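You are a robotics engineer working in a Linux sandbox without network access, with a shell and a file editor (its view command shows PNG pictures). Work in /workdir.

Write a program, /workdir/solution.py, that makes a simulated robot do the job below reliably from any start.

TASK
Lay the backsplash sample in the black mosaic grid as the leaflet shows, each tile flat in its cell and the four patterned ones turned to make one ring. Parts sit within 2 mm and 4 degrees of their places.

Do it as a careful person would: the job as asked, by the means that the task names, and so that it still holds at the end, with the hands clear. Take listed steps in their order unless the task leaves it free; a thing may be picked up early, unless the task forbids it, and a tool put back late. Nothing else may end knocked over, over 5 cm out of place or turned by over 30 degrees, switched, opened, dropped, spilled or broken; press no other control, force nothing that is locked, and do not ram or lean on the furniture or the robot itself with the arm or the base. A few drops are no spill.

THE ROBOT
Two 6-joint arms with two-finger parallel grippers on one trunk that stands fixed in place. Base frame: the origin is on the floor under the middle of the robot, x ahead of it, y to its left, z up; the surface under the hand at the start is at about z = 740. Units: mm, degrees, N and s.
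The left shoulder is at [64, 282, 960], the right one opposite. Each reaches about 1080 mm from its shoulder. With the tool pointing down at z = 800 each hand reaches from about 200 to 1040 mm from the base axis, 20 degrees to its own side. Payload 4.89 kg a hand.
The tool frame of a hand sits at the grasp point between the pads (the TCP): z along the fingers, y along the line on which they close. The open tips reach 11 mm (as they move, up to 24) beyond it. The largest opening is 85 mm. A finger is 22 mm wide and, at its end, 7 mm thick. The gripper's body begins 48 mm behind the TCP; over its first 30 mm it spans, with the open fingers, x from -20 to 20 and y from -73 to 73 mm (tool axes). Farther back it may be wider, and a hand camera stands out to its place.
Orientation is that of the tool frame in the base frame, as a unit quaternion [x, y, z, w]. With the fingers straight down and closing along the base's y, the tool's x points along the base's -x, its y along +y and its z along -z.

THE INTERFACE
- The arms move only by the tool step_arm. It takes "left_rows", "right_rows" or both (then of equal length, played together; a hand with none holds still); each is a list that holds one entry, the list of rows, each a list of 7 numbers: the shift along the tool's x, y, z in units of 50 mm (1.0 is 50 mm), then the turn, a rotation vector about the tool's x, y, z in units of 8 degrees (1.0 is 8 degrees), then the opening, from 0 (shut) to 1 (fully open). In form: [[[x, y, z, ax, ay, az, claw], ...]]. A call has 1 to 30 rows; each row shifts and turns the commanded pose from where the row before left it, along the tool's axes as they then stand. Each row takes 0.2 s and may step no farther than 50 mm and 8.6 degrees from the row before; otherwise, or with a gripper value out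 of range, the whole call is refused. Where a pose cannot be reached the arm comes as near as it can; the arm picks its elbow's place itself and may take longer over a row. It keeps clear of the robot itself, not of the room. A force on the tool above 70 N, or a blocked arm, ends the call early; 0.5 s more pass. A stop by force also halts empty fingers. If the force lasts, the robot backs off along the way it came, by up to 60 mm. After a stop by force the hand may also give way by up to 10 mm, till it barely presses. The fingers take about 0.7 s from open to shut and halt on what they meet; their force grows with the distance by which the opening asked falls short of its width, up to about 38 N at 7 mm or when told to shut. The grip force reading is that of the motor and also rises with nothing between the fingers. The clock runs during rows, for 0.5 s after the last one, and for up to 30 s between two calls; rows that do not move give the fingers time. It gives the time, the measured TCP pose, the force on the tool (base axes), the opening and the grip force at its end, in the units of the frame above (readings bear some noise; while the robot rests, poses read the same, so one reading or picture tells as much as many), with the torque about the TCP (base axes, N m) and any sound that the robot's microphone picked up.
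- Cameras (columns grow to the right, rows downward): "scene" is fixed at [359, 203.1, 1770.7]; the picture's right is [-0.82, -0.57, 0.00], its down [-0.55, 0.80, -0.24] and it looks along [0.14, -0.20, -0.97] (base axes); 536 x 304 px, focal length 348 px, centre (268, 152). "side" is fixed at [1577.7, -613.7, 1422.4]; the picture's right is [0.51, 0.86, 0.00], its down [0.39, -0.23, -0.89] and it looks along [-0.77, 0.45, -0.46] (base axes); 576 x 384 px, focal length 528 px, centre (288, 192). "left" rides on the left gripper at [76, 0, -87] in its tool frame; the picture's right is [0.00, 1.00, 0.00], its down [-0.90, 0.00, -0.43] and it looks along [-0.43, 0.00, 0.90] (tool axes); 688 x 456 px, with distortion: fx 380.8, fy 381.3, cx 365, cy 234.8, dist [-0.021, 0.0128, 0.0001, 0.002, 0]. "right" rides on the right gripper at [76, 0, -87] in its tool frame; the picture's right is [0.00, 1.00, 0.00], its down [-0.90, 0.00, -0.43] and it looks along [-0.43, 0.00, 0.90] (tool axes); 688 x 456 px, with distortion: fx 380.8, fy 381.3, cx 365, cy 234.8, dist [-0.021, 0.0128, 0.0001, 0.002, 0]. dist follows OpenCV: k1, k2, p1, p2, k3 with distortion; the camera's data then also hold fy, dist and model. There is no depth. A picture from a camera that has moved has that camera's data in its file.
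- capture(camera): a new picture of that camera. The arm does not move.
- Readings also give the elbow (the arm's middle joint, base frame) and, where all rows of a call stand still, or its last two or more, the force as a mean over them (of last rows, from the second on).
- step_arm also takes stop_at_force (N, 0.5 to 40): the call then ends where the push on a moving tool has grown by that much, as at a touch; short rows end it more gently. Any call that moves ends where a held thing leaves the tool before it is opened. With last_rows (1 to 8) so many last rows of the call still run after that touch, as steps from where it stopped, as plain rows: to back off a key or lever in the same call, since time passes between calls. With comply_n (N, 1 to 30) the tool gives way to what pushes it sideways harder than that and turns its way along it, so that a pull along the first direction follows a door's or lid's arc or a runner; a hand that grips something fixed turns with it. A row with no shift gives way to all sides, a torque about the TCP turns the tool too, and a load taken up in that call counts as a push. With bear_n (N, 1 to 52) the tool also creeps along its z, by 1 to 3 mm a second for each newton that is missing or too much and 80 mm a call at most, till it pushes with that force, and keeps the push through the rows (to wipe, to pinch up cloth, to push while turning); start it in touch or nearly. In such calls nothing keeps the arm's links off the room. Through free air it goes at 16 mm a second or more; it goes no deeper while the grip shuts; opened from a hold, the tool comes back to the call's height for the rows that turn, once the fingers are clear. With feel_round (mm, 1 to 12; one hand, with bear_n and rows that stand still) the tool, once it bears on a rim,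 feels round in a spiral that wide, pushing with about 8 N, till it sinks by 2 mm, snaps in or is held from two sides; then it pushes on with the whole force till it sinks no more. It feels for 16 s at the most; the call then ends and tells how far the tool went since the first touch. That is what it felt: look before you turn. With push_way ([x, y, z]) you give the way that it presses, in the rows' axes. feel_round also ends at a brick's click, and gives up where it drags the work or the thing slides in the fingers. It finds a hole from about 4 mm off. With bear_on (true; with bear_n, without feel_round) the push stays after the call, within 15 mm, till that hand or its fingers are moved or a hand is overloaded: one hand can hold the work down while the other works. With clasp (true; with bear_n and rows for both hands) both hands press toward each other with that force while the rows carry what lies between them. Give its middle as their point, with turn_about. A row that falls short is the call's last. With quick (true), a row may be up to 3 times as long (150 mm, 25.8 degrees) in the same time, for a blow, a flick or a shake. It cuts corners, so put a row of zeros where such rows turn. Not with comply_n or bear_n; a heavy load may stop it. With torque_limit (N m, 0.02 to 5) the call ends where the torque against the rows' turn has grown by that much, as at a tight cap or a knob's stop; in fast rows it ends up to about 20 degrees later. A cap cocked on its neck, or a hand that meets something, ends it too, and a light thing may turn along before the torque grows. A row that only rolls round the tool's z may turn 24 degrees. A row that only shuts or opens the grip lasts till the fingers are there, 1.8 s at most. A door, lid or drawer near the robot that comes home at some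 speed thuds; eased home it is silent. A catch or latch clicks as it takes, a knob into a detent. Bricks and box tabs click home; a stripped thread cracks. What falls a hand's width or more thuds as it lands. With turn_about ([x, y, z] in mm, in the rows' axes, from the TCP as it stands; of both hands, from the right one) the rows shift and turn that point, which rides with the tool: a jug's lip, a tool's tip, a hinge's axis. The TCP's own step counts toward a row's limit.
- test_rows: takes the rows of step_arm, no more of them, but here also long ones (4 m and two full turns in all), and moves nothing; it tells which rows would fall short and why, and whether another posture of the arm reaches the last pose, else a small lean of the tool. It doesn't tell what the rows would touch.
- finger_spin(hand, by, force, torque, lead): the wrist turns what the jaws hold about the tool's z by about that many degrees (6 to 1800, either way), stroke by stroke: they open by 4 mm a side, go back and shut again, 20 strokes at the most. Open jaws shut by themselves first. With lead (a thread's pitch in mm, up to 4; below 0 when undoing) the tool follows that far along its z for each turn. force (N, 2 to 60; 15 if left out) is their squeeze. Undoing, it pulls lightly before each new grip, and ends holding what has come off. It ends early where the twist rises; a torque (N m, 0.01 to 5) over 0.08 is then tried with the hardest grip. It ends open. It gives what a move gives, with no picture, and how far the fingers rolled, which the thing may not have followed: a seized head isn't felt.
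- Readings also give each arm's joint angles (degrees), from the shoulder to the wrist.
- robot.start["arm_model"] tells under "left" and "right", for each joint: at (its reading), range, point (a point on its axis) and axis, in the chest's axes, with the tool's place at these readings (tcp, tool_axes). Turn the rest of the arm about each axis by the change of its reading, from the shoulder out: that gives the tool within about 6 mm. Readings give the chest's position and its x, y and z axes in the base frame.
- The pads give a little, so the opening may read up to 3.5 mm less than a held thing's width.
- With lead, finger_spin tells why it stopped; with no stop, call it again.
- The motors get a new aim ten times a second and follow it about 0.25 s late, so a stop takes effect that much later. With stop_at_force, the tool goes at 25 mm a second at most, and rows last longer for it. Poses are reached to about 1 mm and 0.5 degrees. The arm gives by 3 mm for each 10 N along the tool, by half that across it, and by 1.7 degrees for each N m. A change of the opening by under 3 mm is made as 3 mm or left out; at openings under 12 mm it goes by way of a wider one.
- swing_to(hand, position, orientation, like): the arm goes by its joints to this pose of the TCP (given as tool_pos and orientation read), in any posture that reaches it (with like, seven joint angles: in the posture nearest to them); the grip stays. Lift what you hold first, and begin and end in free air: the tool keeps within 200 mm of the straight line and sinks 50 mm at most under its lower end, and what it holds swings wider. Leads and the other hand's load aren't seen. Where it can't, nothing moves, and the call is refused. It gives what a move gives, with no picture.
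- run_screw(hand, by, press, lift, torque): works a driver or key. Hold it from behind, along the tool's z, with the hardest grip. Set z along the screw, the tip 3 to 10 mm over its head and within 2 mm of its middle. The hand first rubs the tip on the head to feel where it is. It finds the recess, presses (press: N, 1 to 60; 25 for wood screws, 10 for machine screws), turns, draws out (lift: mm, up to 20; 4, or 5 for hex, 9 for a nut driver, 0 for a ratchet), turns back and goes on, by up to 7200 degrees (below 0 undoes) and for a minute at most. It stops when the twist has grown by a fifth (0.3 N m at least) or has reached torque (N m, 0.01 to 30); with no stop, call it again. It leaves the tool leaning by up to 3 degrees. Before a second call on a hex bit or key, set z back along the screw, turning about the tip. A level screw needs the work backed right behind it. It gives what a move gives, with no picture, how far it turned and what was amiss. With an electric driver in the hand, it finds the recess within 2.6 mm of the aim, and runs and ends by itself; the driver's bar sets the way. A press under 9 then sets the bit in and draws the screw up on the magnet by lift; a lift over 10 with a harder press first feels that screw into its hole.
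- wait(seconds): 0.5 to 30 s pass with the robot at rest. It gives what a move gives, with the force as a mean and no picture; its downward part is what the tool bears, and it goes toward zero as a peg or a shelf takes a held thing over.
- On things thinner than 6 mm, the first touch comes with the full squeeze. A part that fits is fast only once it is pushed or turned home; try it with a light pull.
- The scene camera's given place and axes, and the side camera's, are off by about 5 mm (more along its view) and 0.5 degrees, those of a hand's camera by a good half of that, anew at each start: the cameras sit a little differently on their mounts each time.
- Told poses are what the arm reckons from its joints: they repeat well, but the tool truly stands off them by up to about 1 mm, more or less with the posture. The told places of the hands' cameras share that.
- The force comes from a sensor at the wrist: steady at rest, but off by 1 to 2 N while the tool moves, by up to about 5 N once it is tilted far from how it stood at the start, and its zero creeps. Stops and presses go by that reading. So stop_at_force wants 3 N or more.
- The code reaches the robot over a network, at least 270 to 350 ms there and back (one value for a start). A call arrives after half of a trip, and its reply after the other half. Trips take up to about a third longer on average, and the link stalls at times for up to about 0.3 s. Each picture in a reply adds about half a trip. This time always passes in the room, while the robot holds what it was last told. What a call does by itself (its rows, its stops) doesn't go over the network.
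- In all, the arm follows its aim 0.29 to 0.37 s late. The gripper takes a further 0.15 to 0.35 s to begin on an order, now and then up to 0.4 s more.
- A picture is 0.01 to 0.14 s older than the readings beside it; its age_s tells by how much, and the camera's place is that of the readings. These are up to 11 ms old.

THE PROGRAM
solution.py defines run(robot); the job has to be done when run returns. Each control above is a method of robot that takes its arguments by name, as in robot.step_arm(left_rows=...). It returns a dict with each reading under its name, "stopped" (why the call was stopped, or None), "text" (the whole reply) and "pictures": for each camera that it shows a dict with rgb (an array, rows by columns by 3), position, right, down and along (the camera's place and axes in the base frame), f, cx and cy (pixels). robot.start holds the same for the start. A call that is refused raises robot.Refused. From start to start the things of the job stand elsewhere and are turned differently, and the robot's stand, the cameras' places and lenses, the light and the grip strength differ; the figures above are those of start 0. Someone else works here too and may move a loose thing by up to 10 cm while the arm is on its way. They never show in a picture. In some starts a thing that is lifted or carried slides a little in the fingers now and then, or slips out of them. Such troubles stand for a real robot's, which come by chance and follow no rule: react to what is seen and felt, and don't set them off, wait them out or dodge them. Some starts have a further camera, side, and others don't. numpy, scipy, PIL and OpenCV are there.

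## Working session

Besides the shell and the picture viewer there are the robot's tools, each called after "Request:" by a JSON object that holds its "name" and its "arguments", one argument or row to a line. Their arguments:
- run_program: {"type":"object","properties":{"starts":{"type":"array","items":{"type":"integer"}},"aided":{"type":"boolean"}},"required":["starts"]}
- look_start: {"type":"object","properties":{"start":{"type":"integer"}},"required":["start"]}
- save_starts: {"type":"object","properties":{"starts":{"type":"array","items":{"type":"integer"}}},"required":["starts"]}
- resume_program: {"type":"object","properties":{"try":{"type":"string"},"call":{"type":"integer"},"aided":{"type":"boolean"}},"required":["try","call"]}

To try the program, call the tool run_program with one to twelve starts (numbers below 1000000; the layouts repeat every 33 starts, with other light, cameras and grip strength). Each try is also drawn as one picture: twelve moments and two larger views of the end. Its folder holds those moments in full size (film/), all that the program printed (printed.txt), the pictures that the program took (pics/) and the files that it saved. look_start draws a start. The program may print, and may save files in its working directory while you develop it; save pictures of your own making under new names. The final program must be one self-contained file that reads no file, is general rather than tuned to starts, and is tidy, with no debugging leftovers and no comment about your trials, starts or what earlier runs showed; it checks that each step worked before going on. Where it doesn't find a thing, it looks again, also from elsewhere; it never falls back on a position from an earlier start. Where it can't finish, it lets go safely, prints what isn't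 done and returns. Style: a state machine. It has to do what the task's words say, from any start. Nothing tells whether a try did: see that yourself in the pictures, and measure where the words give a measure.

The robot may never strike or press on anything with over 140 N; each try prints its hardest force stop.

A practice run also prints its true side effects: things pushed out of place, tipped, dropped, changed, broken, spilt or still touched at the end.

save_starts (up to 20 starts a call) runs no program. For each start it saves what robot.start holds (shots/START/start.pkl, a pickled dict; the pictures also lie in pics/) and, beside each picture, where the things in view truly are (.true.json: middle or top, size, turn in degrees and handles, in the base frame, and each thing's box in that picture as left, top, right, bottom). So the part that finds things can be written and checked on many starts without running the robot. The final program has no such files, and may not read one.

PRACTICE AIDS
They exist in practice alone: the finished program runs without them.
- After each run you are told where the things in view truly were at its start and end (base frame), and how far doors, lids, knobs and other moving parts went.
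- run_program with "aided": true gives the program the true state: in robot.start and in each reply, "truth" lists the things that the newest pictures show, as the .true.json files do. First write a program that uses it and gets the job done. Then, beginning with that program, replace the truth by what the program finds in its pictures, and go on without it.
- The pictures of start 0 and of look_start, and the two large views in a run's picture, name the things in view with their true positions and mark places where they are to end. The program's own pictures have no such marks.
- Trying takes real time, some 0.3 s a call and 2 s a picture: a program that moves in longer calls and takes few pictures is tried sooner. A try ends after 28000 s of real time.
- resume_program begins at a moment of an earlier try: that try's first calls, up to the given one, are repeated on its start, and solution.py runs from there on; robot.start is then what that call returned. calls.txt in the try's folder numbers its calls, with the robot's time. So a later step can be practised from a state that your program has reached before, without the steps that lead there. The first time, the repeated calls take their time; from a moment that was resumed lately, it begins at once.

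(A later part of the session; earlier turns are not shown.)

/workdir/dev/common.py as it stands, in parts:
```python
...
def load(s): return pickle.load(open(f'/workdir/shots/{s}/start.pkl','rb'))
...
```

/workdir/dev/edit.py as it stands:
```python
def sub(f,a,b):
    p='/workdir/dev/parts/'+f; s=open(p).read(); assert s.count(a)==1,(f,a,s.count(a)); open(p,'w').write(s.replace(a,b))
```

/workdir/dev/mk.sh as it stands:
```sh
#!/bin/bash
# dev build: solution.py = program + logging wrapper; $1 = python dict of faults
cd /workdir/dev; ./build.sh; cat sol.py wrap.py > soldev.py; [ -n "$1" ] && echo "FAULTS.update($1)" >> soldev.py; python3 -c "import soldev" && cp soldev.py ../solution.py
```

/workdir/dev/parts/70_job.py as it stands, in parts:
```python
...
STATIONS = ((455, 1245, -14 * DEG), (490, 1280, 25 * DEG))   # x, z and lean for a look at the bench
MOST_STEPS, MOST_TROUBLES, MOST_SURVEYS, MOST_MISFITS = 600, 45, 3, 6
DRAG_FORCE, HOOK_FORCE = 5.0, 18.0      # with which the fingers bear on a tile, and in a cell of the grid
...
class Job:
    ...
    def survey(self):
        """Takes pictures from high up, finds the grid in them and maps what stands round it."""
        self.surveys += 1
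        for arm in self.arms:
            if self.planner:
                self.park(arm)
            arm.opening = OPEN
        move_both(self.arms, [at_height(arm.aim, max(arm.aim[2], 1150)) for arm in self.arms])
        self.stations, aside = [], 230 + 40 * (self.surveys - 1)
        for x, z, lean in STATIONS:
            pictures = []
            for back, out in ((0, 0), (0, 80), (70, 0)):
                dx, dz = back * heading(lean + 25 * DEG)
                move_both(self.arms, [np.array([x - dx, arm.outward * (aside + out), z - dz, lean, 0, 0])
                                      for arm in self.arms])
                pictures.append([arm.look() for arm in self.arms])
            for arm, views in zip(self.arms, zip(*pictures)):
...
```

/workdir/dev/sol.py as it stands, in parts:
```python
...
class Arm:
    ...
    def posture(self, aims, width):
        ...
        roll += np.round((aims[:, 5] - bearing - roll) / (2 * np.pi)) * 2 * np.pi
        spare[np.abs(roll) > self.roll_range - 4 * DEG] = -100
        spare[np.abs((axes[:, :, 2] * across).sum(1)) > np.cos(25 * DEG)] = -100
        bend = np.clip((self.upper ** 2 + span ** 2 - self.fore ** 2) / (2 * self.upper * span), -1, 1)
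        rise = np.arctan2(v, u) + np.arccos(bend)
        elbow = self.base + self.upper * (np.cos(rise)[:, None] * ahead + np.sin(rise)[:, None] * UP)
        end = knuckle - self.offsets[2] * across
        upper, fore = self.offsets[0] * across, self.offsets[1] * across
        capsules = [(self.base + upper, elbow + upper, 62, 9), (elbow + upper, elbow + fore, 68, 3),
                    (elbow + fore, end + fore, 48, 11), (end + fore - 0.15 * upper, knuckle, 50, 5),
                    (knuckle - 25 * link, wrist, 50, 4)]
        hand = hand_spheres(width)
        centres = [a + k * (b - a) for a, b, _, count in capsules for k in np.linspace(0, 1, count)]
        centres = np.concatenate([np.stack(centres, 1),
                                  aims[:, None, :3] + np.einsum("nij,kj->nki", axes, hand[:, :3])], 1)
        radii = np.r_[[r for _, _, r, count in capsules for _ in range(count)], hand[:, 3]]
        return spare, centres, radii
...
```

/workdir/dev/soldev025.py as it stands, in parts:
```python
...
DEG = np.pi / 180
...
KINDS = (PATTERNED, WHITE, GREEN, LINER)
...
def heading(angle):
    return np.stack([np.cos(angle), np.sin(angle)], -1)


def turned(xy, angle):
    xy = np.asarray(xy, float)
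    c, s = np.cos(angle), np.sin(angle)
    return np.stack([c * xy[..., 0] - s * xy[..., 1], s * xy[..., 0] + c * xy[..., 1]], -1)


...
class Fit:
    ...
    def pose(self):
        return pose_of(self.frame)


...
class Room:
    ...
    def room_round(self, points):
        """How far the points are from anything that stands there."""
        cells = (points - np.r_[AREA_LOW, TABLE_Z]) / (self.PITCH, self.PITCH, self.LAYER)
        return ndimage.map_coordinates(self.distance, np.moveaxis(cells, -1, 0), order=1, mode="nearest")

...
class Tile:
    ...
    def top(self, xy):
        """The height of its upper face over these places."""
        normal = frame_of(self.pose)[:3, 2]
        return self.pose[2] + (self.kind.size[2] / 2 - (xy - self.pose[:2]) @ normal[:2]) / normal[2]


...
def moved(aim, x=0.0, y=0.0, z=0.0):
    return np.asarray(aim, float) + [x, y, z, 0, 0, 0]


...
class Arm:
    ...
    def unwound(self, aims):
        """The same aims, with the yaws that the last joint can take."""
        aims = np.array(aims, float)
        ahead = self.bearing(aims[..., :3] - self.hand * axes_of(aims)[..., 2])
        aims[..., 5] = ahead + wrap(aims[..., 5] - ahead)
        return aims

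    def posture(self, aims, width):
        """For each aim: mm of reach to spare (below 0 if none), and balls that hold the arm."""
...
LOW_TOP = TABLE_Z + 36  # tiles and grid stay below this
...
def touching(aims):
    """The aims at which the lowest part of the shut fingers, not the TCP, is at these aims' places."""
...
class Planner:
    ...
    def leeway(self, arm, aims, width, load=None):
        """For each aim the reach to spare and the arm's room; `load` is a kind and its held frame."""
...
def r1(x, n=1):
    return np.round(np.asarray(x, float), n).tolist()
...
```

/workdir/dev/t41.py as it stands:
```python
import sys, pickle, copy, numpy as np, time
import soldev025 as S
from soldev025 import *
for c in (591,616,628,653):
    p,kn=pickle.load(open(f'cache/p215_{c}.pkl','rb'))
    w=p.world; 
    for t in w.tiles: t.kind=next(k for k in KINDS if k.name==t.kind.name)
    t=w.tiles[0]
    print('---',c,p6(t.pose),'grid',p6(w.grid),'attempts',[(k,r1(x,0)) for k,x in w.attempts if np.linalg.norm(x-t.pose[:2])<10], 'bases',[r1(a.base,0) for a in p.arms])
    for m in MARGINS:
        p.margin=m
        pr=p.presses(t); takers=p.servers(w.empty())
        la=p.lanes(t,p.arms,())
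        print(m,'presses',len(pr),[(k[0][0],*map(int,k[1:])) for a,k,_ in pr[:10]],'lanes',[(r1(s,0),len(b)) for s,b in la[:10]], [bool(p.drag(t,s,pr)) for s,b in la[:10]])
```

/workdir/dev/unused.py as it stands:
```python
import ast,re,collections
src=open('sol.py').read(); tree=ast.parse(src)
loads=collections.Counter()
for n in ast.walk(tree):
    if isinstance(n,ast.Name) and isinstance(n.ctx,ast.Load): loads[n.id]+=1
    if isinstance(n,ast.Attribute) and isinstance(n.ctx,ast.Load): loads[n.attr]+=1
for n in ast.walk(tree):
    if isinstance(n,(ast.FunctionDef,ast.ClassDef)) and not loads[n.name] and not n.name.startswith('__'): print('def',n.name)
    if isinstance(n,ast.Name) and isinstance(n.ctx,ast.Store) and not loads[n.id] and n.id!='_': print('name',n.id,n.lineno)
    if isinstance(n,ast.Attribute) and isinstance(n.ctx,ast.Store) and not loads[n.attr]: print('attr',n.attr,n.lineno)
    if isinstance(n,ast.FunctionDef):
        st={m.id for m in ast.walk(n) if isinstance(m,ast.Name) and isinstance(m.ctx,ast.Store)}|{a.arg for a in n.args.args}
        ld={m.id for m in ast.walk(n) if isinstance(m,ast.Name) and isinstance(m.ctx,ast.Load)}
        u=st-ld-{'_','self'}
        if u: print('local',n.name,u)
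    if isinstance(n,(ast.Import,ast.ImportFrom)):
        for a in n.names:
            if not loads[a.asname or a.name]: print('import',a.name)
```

View /workdir/dev/o.png

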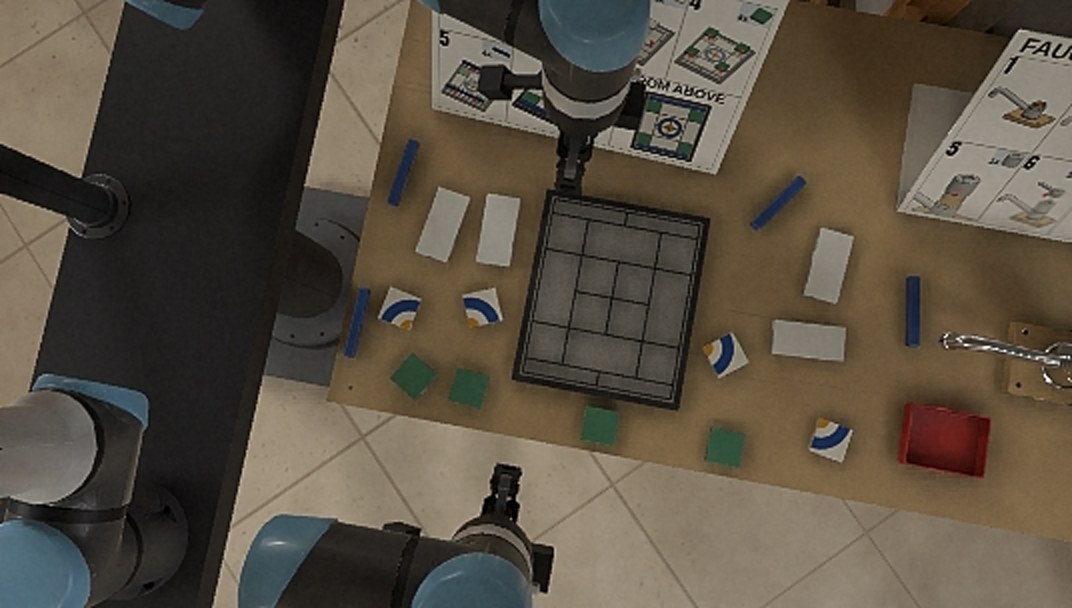

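```bash
cd /workdir/dev; cat > t42.py <<'E'
import sys, pickle, copy, numpy as np, time
import soldev025 as S
from soldev025 import *
p,kn=pickle.load(open(f'cache/p215_591.pkl','rb'))
w=p.world
for t in w.tiles: t.kind=next(k for k in KINDS if k.name==t.kind.name)
tile=w.tiles[0]; p.margin=0
for arm in p.arms:
  for L in (26,34,42,50,58,66):
    xs, ys = ((0.0, off, -off) for off in np.maximum(np.array(tile.kind.size[:2]) / 2 - 9, 7))
    options = np.array(list(itertools.product(xs, ys, (L,), range(-60, 61, 15),(0, 45, -45, 90, -90, 160, -160))))
    spots, (lean, swing, turn) = options[:, :2], options[:, 2:].T
    xy = tile.pose[:2] + turned(spots, tile.pose[5])
    way = np.arctan2(*(tile.pose[:2] - arm.base[:2])[::-1]) + swing * DEG
    aims = np.c_[xy, tile.top(xy), (lean * DEG)[:, None] * heading(way), way + turn * DEG]
    aims = arm.unwound(touching(aims))
    col=np.concatenate([moved(aims,z=k*30) for k in (0,.5,1)])
    sp,ro=[x.reshape(3,-1).min(0) for x in p.leeway(arm,col,0)]
    e=np.minimum(sp,ro); k=e.argmax()
    _,c,r=arm.posture(aims[k:k+1],0); rr=w.room.room_round(c)[0]-r; low=np.where(r>23,c[0,:,2]-r-LOW_TOP+6,999)
    print(arm.side,L,'max spare',r1(sp.max()),'best',r1(e[k]),r1(sp[k]),r1(ro[k]),options[k],'ball',rr.argmin(),r1(rr.min()),r1(c[0,rr.argmin()],0),'low',low.argmin(),r1(low.min()))
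E
python3 t42.py
```

```text
left 26 max spare -2.4 best -35.5 -35.5 -34.3 [ 0.  7. 26. 30. 90.] ball 11 -34.3 [469.0, 303.0, 959.0] low 44 32.7
left 34 max spare 23.3 best -34.9 -26.0 -34.9 [-41.   7.  34.  15. -45.] ball 11 -34.9 [466.0, 295.0, 944.0] low 48 31.8
left 42 max spare 42.8 best -19.5 0.8 -19.5 [ 0.  7. 42. 30. 90.] ball 11 -19.5 [465.0, 291.0, 971.0] low 44 9.7
left 50 max spare 55.6 best -14.1 5.4 -14.1 [  0.   7.  50.  30. -45.] ball 11 -14.1 [463.0, 285.0, 971.0] low 40 -1.8
left 58 max spare 60.9 best -14.6 8.0 -14.6 [   0.    7.   58.   30. -160.] ball 11 -14.6 [461.0, 280.0, 959.0] low 28 -14.2
left 66 max spare 58.6 best -41.8 -41.8 -39.0 [41.  7. 66. 60. 45.] ball 11 -37.5 [445.0, 258.0, 882.0] low 40 -39.0
right 26 max spare -60.8 best -60.8 -60.8 2.6 [-41.   7.  26.   0.  90.] ball 45 2.6 [1046.0, 27.0, 783.0] low 44 32.7
right 34 max spare -35.1 best -35.1 -35.1 5.9 [-41.   7.  34.   0.  90.] ball 45 5.9 [1043.0, 26.0, 783.0] low 44 21.8
right 42 max spare -15.5 best -15.5 -15.5 9.2 [-41.   7.  42.   0.  90.] ball 45 9.2 [1040.0, 24.0, 782.0] low 44 9.7
right 50 max spare -2.5 best -3.3 -2.5 -3.3 [-41.   7.  50.   0.  90.] ball 45 12.3 [1037.0, 22.0, 781.0] low 44 -3.3
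right 58 max spare 3.3 best -13.8 -12.9 -13.8 [ -41.    0.   58.   15. -160.] ball 41 0.7 [1048.0, 14.0, 781.0] low 28 -13.8
right 66 max spare 1.6 best -47.8 -43.3 -47.8 [-41.  -7.  66.  30. -45.] ball 45 -5.1 [1055.0, 10.0, 774.0] low 28 -47.8
```

View /workdir/runs/025_start215/film/10_1197s.png

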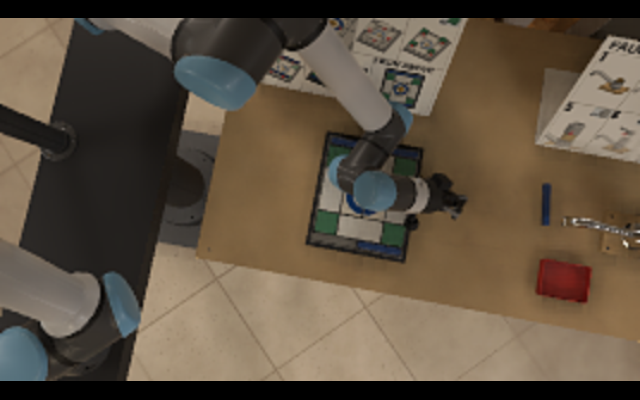

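```bash
cd /workdir/dev; python3 - <<'E'
import pickle,numpy as np
st,calls=pickle.load(open('/workdir/runs/025_start215/calls.pkl','rb'))
print(st['arm_model']['left']); print(list(st['pictures']))
E
sed -n 1,110p parts/40_room.py
```

```text
{'at': [16.52, 8.14, 0.01, 93.58, 101.66, 89.93, 16.54], 'range': [[-170.0, 170.0], [-95.0, 112.0], [0.0, 0.0], [2.0, 164.0], [-66.0, 273.0], [-170.0, 170.0], [-175.0, 175.0]], 'point': [[60.0, 420.0, 0.0], [20.8, 287.7, 0.0], [20.8, 287.7, 0.0], [115.7, 396.2, 420.7], [483.7, 287.0, 341.1], [447.6, 165.3, 341.1], [543.3, 136.7, 241.1]], 'axis': [[0.0, 0.0, -1.0], [0.2844, 0.9587, 0.0], [0.0, 0.0, 0.0], [0.2844, 0.9587, 0.0], [-0.2844, -0.9587, 0.0], [0.9587, -0.2844, -0.0009], [0.0012, 0.001, 1.0]], 'slides': [False, False, False, False, False, False, False], 'tcp': [543.1, 136.6, 99.0], 'tool_axes': [[-1.0, -0.0003, 0.0012], [-0.0003, 1.0, -0.001], [-0.0012, -0.001, -1.0]]}
['scene', 'right', 'left', 'side']
# ------------------------------------------------------------------ the room

AREA_LOW, AREA_HIGH = np.array([170.0, -700.0]), np.array([1370.0, 700.0])


def stereo_points(first, *others):
    """Points of whatever shows edges in neighbouring pictures, by a sweep in depth."""
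    height, width = first.grey.shape
    pixels = np.stack(np.meshgrid(np.arange(width), np.arange(height)), -1).astype(float)
    rays = first.rays(pixels.reshape(-1, 2)).reshape(height, width, 3)
    free = first.sees(first.eye + 300 * rays, border=6)

    def detail(view):
        smooth = cv2.GaussianBlur(view.grey, (0, 0), 0.8)
        return np.log(smooth + 20) - cv2.GaussianBlur(np.log(smooth + 20), (0, 0), 3.0)

    def window(image):
        return cv2.blur(image, (9, 9))

    own = detail(first)
    power = window(own * own)
    theirs = [np.dstack([detail(view), free]).astype(np.float32) for view in others]
    nearness = np.linspace(1 / 170, 1 / 3000, 200)
    coarse = rays[::4, ::4]
    spots = (pixels / 4).astype(np.float32)
    rows, cols = np.nonzero(free & (power > 0.025 ** 2))
    scores = np.empty((len(nearness), len(rows)), np.float16)
    for k, near in enumerate(nearness):
        score = np.ones_like(own)
        for view, image in zip(others, theirs):
            where = first.sample(view.project(first.eye + coarse / near).astype(np.float32), spots)
            other, seen = cv2.split(cv2.remap(image, where, None, cv2.INTER_LINEAR))
            match = 2 * window(own * other) / (power + window(other * other) + 1e-5)
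            score = np.minimum(score, np.where(seen > 0.99, match, 0.8))
        scores[k] = score[rows, cols]
    highest, best, rival = np.full(len(rows), -1.0), np.zeros(len(rows), int), np.full(len(rows), -1.0)
    for k, score in enumerate(scores):
        best, highest = np.where(score > highest, k, best), np.maximum(score, highest)
    best = np.clip(best, 1, len(nearness) - 2)
    for k, score in enumerate(scores):
        rival = np.where(np.abs(best - k) > 4, np.maximum(rival, score), rival)
    before, top, after = (scores[best + k, np.arange(len(best))].astype(float) for k in (-1, 0, 1))
    step = best + np.clip(0.5 * (before - after) / np.minimum(before - 2 * top + after, -1e-3), -0.5, 0.5)
    near = np.interp(step, np.arange(len(nearness)), nearness)
    return (first.eye + rays[rows, cols] / near[:, None])[(highest > 0.62) & (rival < highest - 0.04)]


def before_plain_bench(view, points):
    """Which points would stand where a picture shows nothing but bench."""
    logs = np.log(cv2.GaussianBlur(view.rgb, (0, 0), 1.0) + 8) - np.log(view.bench + 8)
    tan = np.hypot(2 * (logs[..., 1] - logs[..., 0]), logs[..., 2] - logs[..., 0]) < 0.16
    plain = ndimage.binary_erosion(tan & (logs.mean(-1) > -0.7), np.ones((7, 7)))
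    found = view.sees(points)
    found[found] = plain[tuple(np.round(view.project(points[found])).astype(int).T[::-1])]
    return found


def trusted_points(clouds, views):
    """The stations' points that no picture belies and that are dense or seen from two stations."""
    low, high = np.r_[AREA_LOW, TABLE_Z + 26], np.r_[AREA_HIGH, TABLE_Z + 386]
    clouds = [cloud[((cloud > low) & (cloud < high)).all(1)] for cloud in clouds]
    for view in views:
        clouds = [cloud[~before_plain_bench(view, cloud)] for cloud in clouds]
    counts = np.array([np.histogramdd(cloud, np.round((high - low) / 10).astype(int), list(zip(low, high)))[0]
                       for cloud in clouds])

    def within(size):
        return ndimage.uniform_filter(counts, (1, size, size, size), mode="constant") * size ** 3

    trusted = ((within(3) > 5.5).sum(0) >= 2) | (within(5).max(0) > 320)
    points = np.vstack(clouds)
    return points[trusted[tuple(((points - low) / 10).astype(int).T)]]


def bench_sides(charts, things):
    """The long straight edges beyond all these points that charts of the bench agree on: normals and offsets."""
    slopes, count = 0, 0
    for chart in charts:
        logs = np.log(cv2.GaussianBlur(chart.rgb, (0, 0), 0.6) + 8)
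        seen = ndimage.binary_erosion(chart.seen, iterations=2)[..., None, None]
        slopes += seen * np.stack(np.gradient(2 * logs - 1.5 * logs.mean(-1, keepdims=True), axis=(0, 1)), -1)
        count += seen
    slopes /= np.maximum(count, 1)
    steep = np.linalg.norm(slopes, axis=(2, 3)) > 0.02
    xy, slopes, lines = charts[0].xy[steep], slopes[steep], []
    for normal in heading(np.arange(0, 360, 0.5) * DEG):
        across, along = (np.linalg.norm(slopes @ way, axis=1) for way in (normal, turned(normal, 90 * DEG)))
        start = (things @ normal).max() - 10
        votes = np.histogram(xy @ normal, start + np.arange(0, 400, 2.0),
                             weights=np.tanh(across / 0.1) * (across > 2.5 * along))[0]
        lengths = ndimage.gaussian_filter1d(votes, 1.5) * charts[0].pitch ** 2 / 2
        lines.append((lengths.max(), normal, start + 2 * lengths.argmax() + 1))
    sides = []
    for length, normal, offset in sorted(lines, key=lambda line: -line[0]):
        if length > 400 and all(normal @ other < 0.5 for other, _ in sides):
            sides.append((normal, offset))
    return sides


class Room:
    """What stands on and about the bench, as a map of heights."""

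    PITCH, LAYER = 5.0, 10.0

    def __init__(self, points, grid, tiles=()):
        points = points[gap_to(points[:, :2], grid, GRID_SIZE) > np.where(points[:, 2] < TABLE_Z + 55, 12, 4)]
        for pose, size in tiles:
            points = points[(gap_to(points[:, :2], pose, size) > 12) | (points[:, 2] > TABLE_Z + 55)]
        axes = [np.arange(a, b, self.PITCH) for a, b in zip(AREA_LOW, AREA_HIGH + 1)]
        self.xy = np.stack(np.meshgrid(*axes, indexing="ij"), -1)
```

```bash
cd /workdir/dev; python3 - <<'E'
from edit import sub
sub('50_arm.py','(elbow + upper, elbow + fore, 68, 3),','(elbow + upper, elbow + fore + 0.15 * upper, 68, 3),')
E
./mk.sh; grep -n "0.15 \* upper" sol.py | awk '{print length($0)}'
sed -e 's/^import soldev025 as S/import soldev025 as S, soldev; S.Arm.posture=soldev.Arm.posture/' t41.py > t43.py; python3 t43.py | cut -c1-520
```

```text
120
105
--- 591 [1048.5, 68.7, 748.0, 0.0, 0.0, 96.6] grid [627.4, 8.7, 750.0, 0.0, 0.0, -0.0] attempts [] bases [[60.0, 420.0, 960.0], [60.0, -420.0, 960.0]]
6.0 presses 0 [] lanes [([-167.0, 30.0], 0), ([-170.0, 0.0], 0), ([-177.0, -31.0], 0), ([-197.0, -72.0], 0), ([-182.0, -105.0], 0), ([-169.0, -141.0], 0), ([-148.0, -176.0], 0)] [False, False, False, False, False, False, False]
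-2.0 presses 11 [('l', 0, 7, 42), ('l', 0, 7, 42), ('l', 0, 7, 50), ('l', 0, 7, 50), ('l', 0, 7, 50), ('l', -41, 7, 50), ('l', -41, 7, 50), ('l', -41, 7, 50), ('l', -41, 7, 50), ('l', 41, 7, 50)] lanes [([-158.0, 28.0], 0), ([-160.0, 0.0], 0), ([-160.0, 58.0], 0), ([-177.0, -31.0], 0), ([-197.0, -72.0], 0), ([-182.0, -105.0], 0), ([-161.0, -135.0], 0), ([-148.0, -176.0], 0), ([-130.0, -225.0], 0)] [False, False, False, False, False, False, False, False, False]
-10.0 presses 22 [('l', 0, 7, 50), ('l', 0, 7, 50), ('l', 0, 7, 50), ('l', 0, 7, 50), ('l', 0, 7, 42), ('l', 0, 7, 42), ('l', 0, 7, 50), ('l', 0, 0, 50), ('l', 0, 0, 50), ('l', 0, 0, 50)] lanes [([-148.0, 26.0], 0), ([-150.0, 55.0], 0), ([-160.0, 0.0], 0), ([-147.0, 85.0], 0), ([-177.0, -31.0], 0), ([-197.0, -72.0], 0), ([-182.0, -105.0], 0), ([-161.0, -135.0], 0), ([-148.0, -176.0], 0), ([-130.0, -225.0], 0)] [False, False, True, False, True, True, True, True, True, False]
--- 616 [1045.0, 67.3, 748.0, 0.0, 0.0, 97.2] grid [630.0, 12.0, 750.0, 0.0, 0.0, 0.0] attempts [] bases [[60.0, 420.0, 960.0], [60.0, -420.0, 960.0]]
6.0 presses 5 [('l', 41, 7, 42), ('l', 41, 7, 42), ('l', 41, 7, 42), ('l', 41, 7, 42), ('l', 41, 7, 42)] lanes [([-158.0, 28.0], 0), ([-170.0, 0.0], 0), ([-177.0, -31.0], 0), ([-197.0, -72.0], 0), ([-182.0, -105.0], 0)] [False, False, False, False, False]
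-2.0 presses 27 [('l', 0, 7, 42), ('l', 0, 7, 42), ('l', 0, 7, 42), ('l', 0, 7, 42), ('l', 0, 7, 42), ('l', 41, 7, 42), ('l', 41, 7, 42), ('l', 41, 7, 42), ('l', 0, 7, 42), ('l', 41, 7, 42)] lanes [([-148.0, 26.0], 0), ([-141.0, 51.0], 0), ([-160.0, 0.0], 0), ([-167.0, -30.0], 0), ([-188.0, -68.0], 0), ([-173.0, -100.0], 0)] [False, False, False, True, True, True]
-10.0 presses 91 [('l', 0, 7, 42), ('l', 0, 7, 42), ('l', 0, 7, 42), ('l', 0, 7, 42), ('l', 0, 7, 42), ('l', 0, 7, 42), ('l', 41, 7, 42), ('l', 41, 7, 42), ('l', 41, 7, 42), ('l', 0, 7, 42)] lanes [([-148.0, 26.0], 0), ([-141.0, 51.0], 0), ([-160.0, 0.0], 0), ([-167.0, -30.0], 0), ([-188.0, -68.0], 0), ([-173.0, -100.0], 0)] [True, False, True, True, True, True]
--- 628 [1047.5, 65.9, 748.0, 0.0, 0.0, 96.0] grid [630.0, 12.0, 750.0, 0.0, 0.0, 0.0] attempts [(('left', np.float64(41.0), np.float64(0.0), np.float64(50.0)), [1045.0, 67.0])] bases [[60.0, 420.0, 960.0], [60.0, -420.0, 960.0]]
6.0 presses 2 [('l', 41, 7, 42), ('l', 41, 7, 42)] lanes [([-158.0, 28.0], 0), ([-170.0, 0.0], 0), ([-187.0, -33.0], 0), ([-197.0, -72.0], 0), ([-182.0, -105.0], 0)] [False, False, False, False, False]
-2.0 presses 12 [('l', 0, 7, 42), ('l', 0, 7, 42), ('l', 41, 7, 42), ('l', 41, 7, 42), ('l', 41, 7, 42), ('l', 0, 7, 50), ('l', 41, 7, 42), ('l', 0, 7, 50), ('l', 41, 7, 42), ('l', 41, 7, 50)] lanes [([-148.0, 26.0], 0), ([-150.0, 55.0], 0), ([-160.0, 0.0], 0), ([-177.0, -31.0], 0), ([-188.0, -68.0], 0), ([-173.0, -100.0], 0)] [False, False, False, False, False, False]
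-10.0 presses 63 [('l', 0, 7, 42), ('l', 0, 7, 42), ('l', 0, 7, 42), ('l', 0, 7, 42), ('l', 0, 7, 42), ('l', 41, 7, 42), ('l', 41, 7, 42), ('l', 41, 7, 42), ('l', 0, 7, 42), ('l', 0, 7, 50)] lanes [([-148.0, 26.0], 0), ([-141.0, 51.0], 0), ([-160.0, 0.0], 0), ([-177.0, -31.0], 0), ([-188.0, -68.0], 0), ([-173.0, -100.0], 0)] [True, False, True, True, True, True]
--- 653 [1047.8, 66.0, 748.0, 0.0, 0.0, 96.0] grid [630.0, 12.0, 750.0, 0.0, 0.0, 0.0] attempts [] bases [[60.0, 420.0, 960.0], [60.0, -420.0, 960.0]]
6.0 presses 7 [('l', 41, 7, 42), ('l', 41, 7, 42), ('l', 41, 7, 42), ('l', 41, 7, 42), ('l', 41, 7, 42), ('l', 41, 7, 50), ('l', 41, 0, 50)] lanes [([-158.0, 28.0], 0), ([-150.0, 55.0], 0), ([-170.0, 0.0], 0), ([-187.0, -33.0], 0), ([-197.0, -72.0], 0), ([-182.0, -105.0], 0)] [False, False, False, True, True, True]
-2.0 presses 33 [('l', 0, 7, 42), ('l', 0, 7, 42), ('l', 0, 7, 42), ('l', 0, 7, 42), ('l', 0, 7, 42), ('l', 0, 7, 42), ('l', 0, 7, 50), ('l', 41, 7, 42), ('l', 41, 7, 42), ('l', 41, 7, 42)] lanes [([-148.0, 26.0], 0), ([-141.0, 51.0], 0), ([-160.0, 0.0], 0), ([-177.0, -31.0], 0), ([-188.0, -68.0], 0), ([-173.0, -100.0], 0)] [False, False, True, True, True, True]
-10.0 presses 90 [('l', 0, 7, 42), ('l', 0, 7, 42), ('l', 0, 7, 42), ('l', 0, 7, 42), ('l', 0, 7, 42), ('l', 0, 7, 42), ('l', 0, 7, 42), ('l', 0, 0, 42), ('l', 0, 0, 42), ('l', 0, 7, 50)] lanes [([-148.0, 26.0], 0), ([-141.0, 51.0], 0), ([-160.0, 0.0], 0), ([-177.0, -31.0], 0), ([-188.0, -68.0], 0), ([-173.0, -100.0], 0)] [False, False, True, True, True, True]
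```

```bash
cd /workdir/dev; python3 - <<'E'
from edit import sub
sub('70_job.py','MOST_SURVEYS, MOST_MISFITS = 600, 45, 3, 6','MOST_SURVEYS, MOST_MISFITS = 600, 45, 6, 6')
sub('70_job.py','230 + 40 * (self.surveys - 1)','230 + 40 * ((self.surveys - 1) % 3)')
E
./mk.sh; python3 unused.py; cp soldev.py soldev026.py; cmp soldev.py ../solution.py
```

```text
(no output)
```

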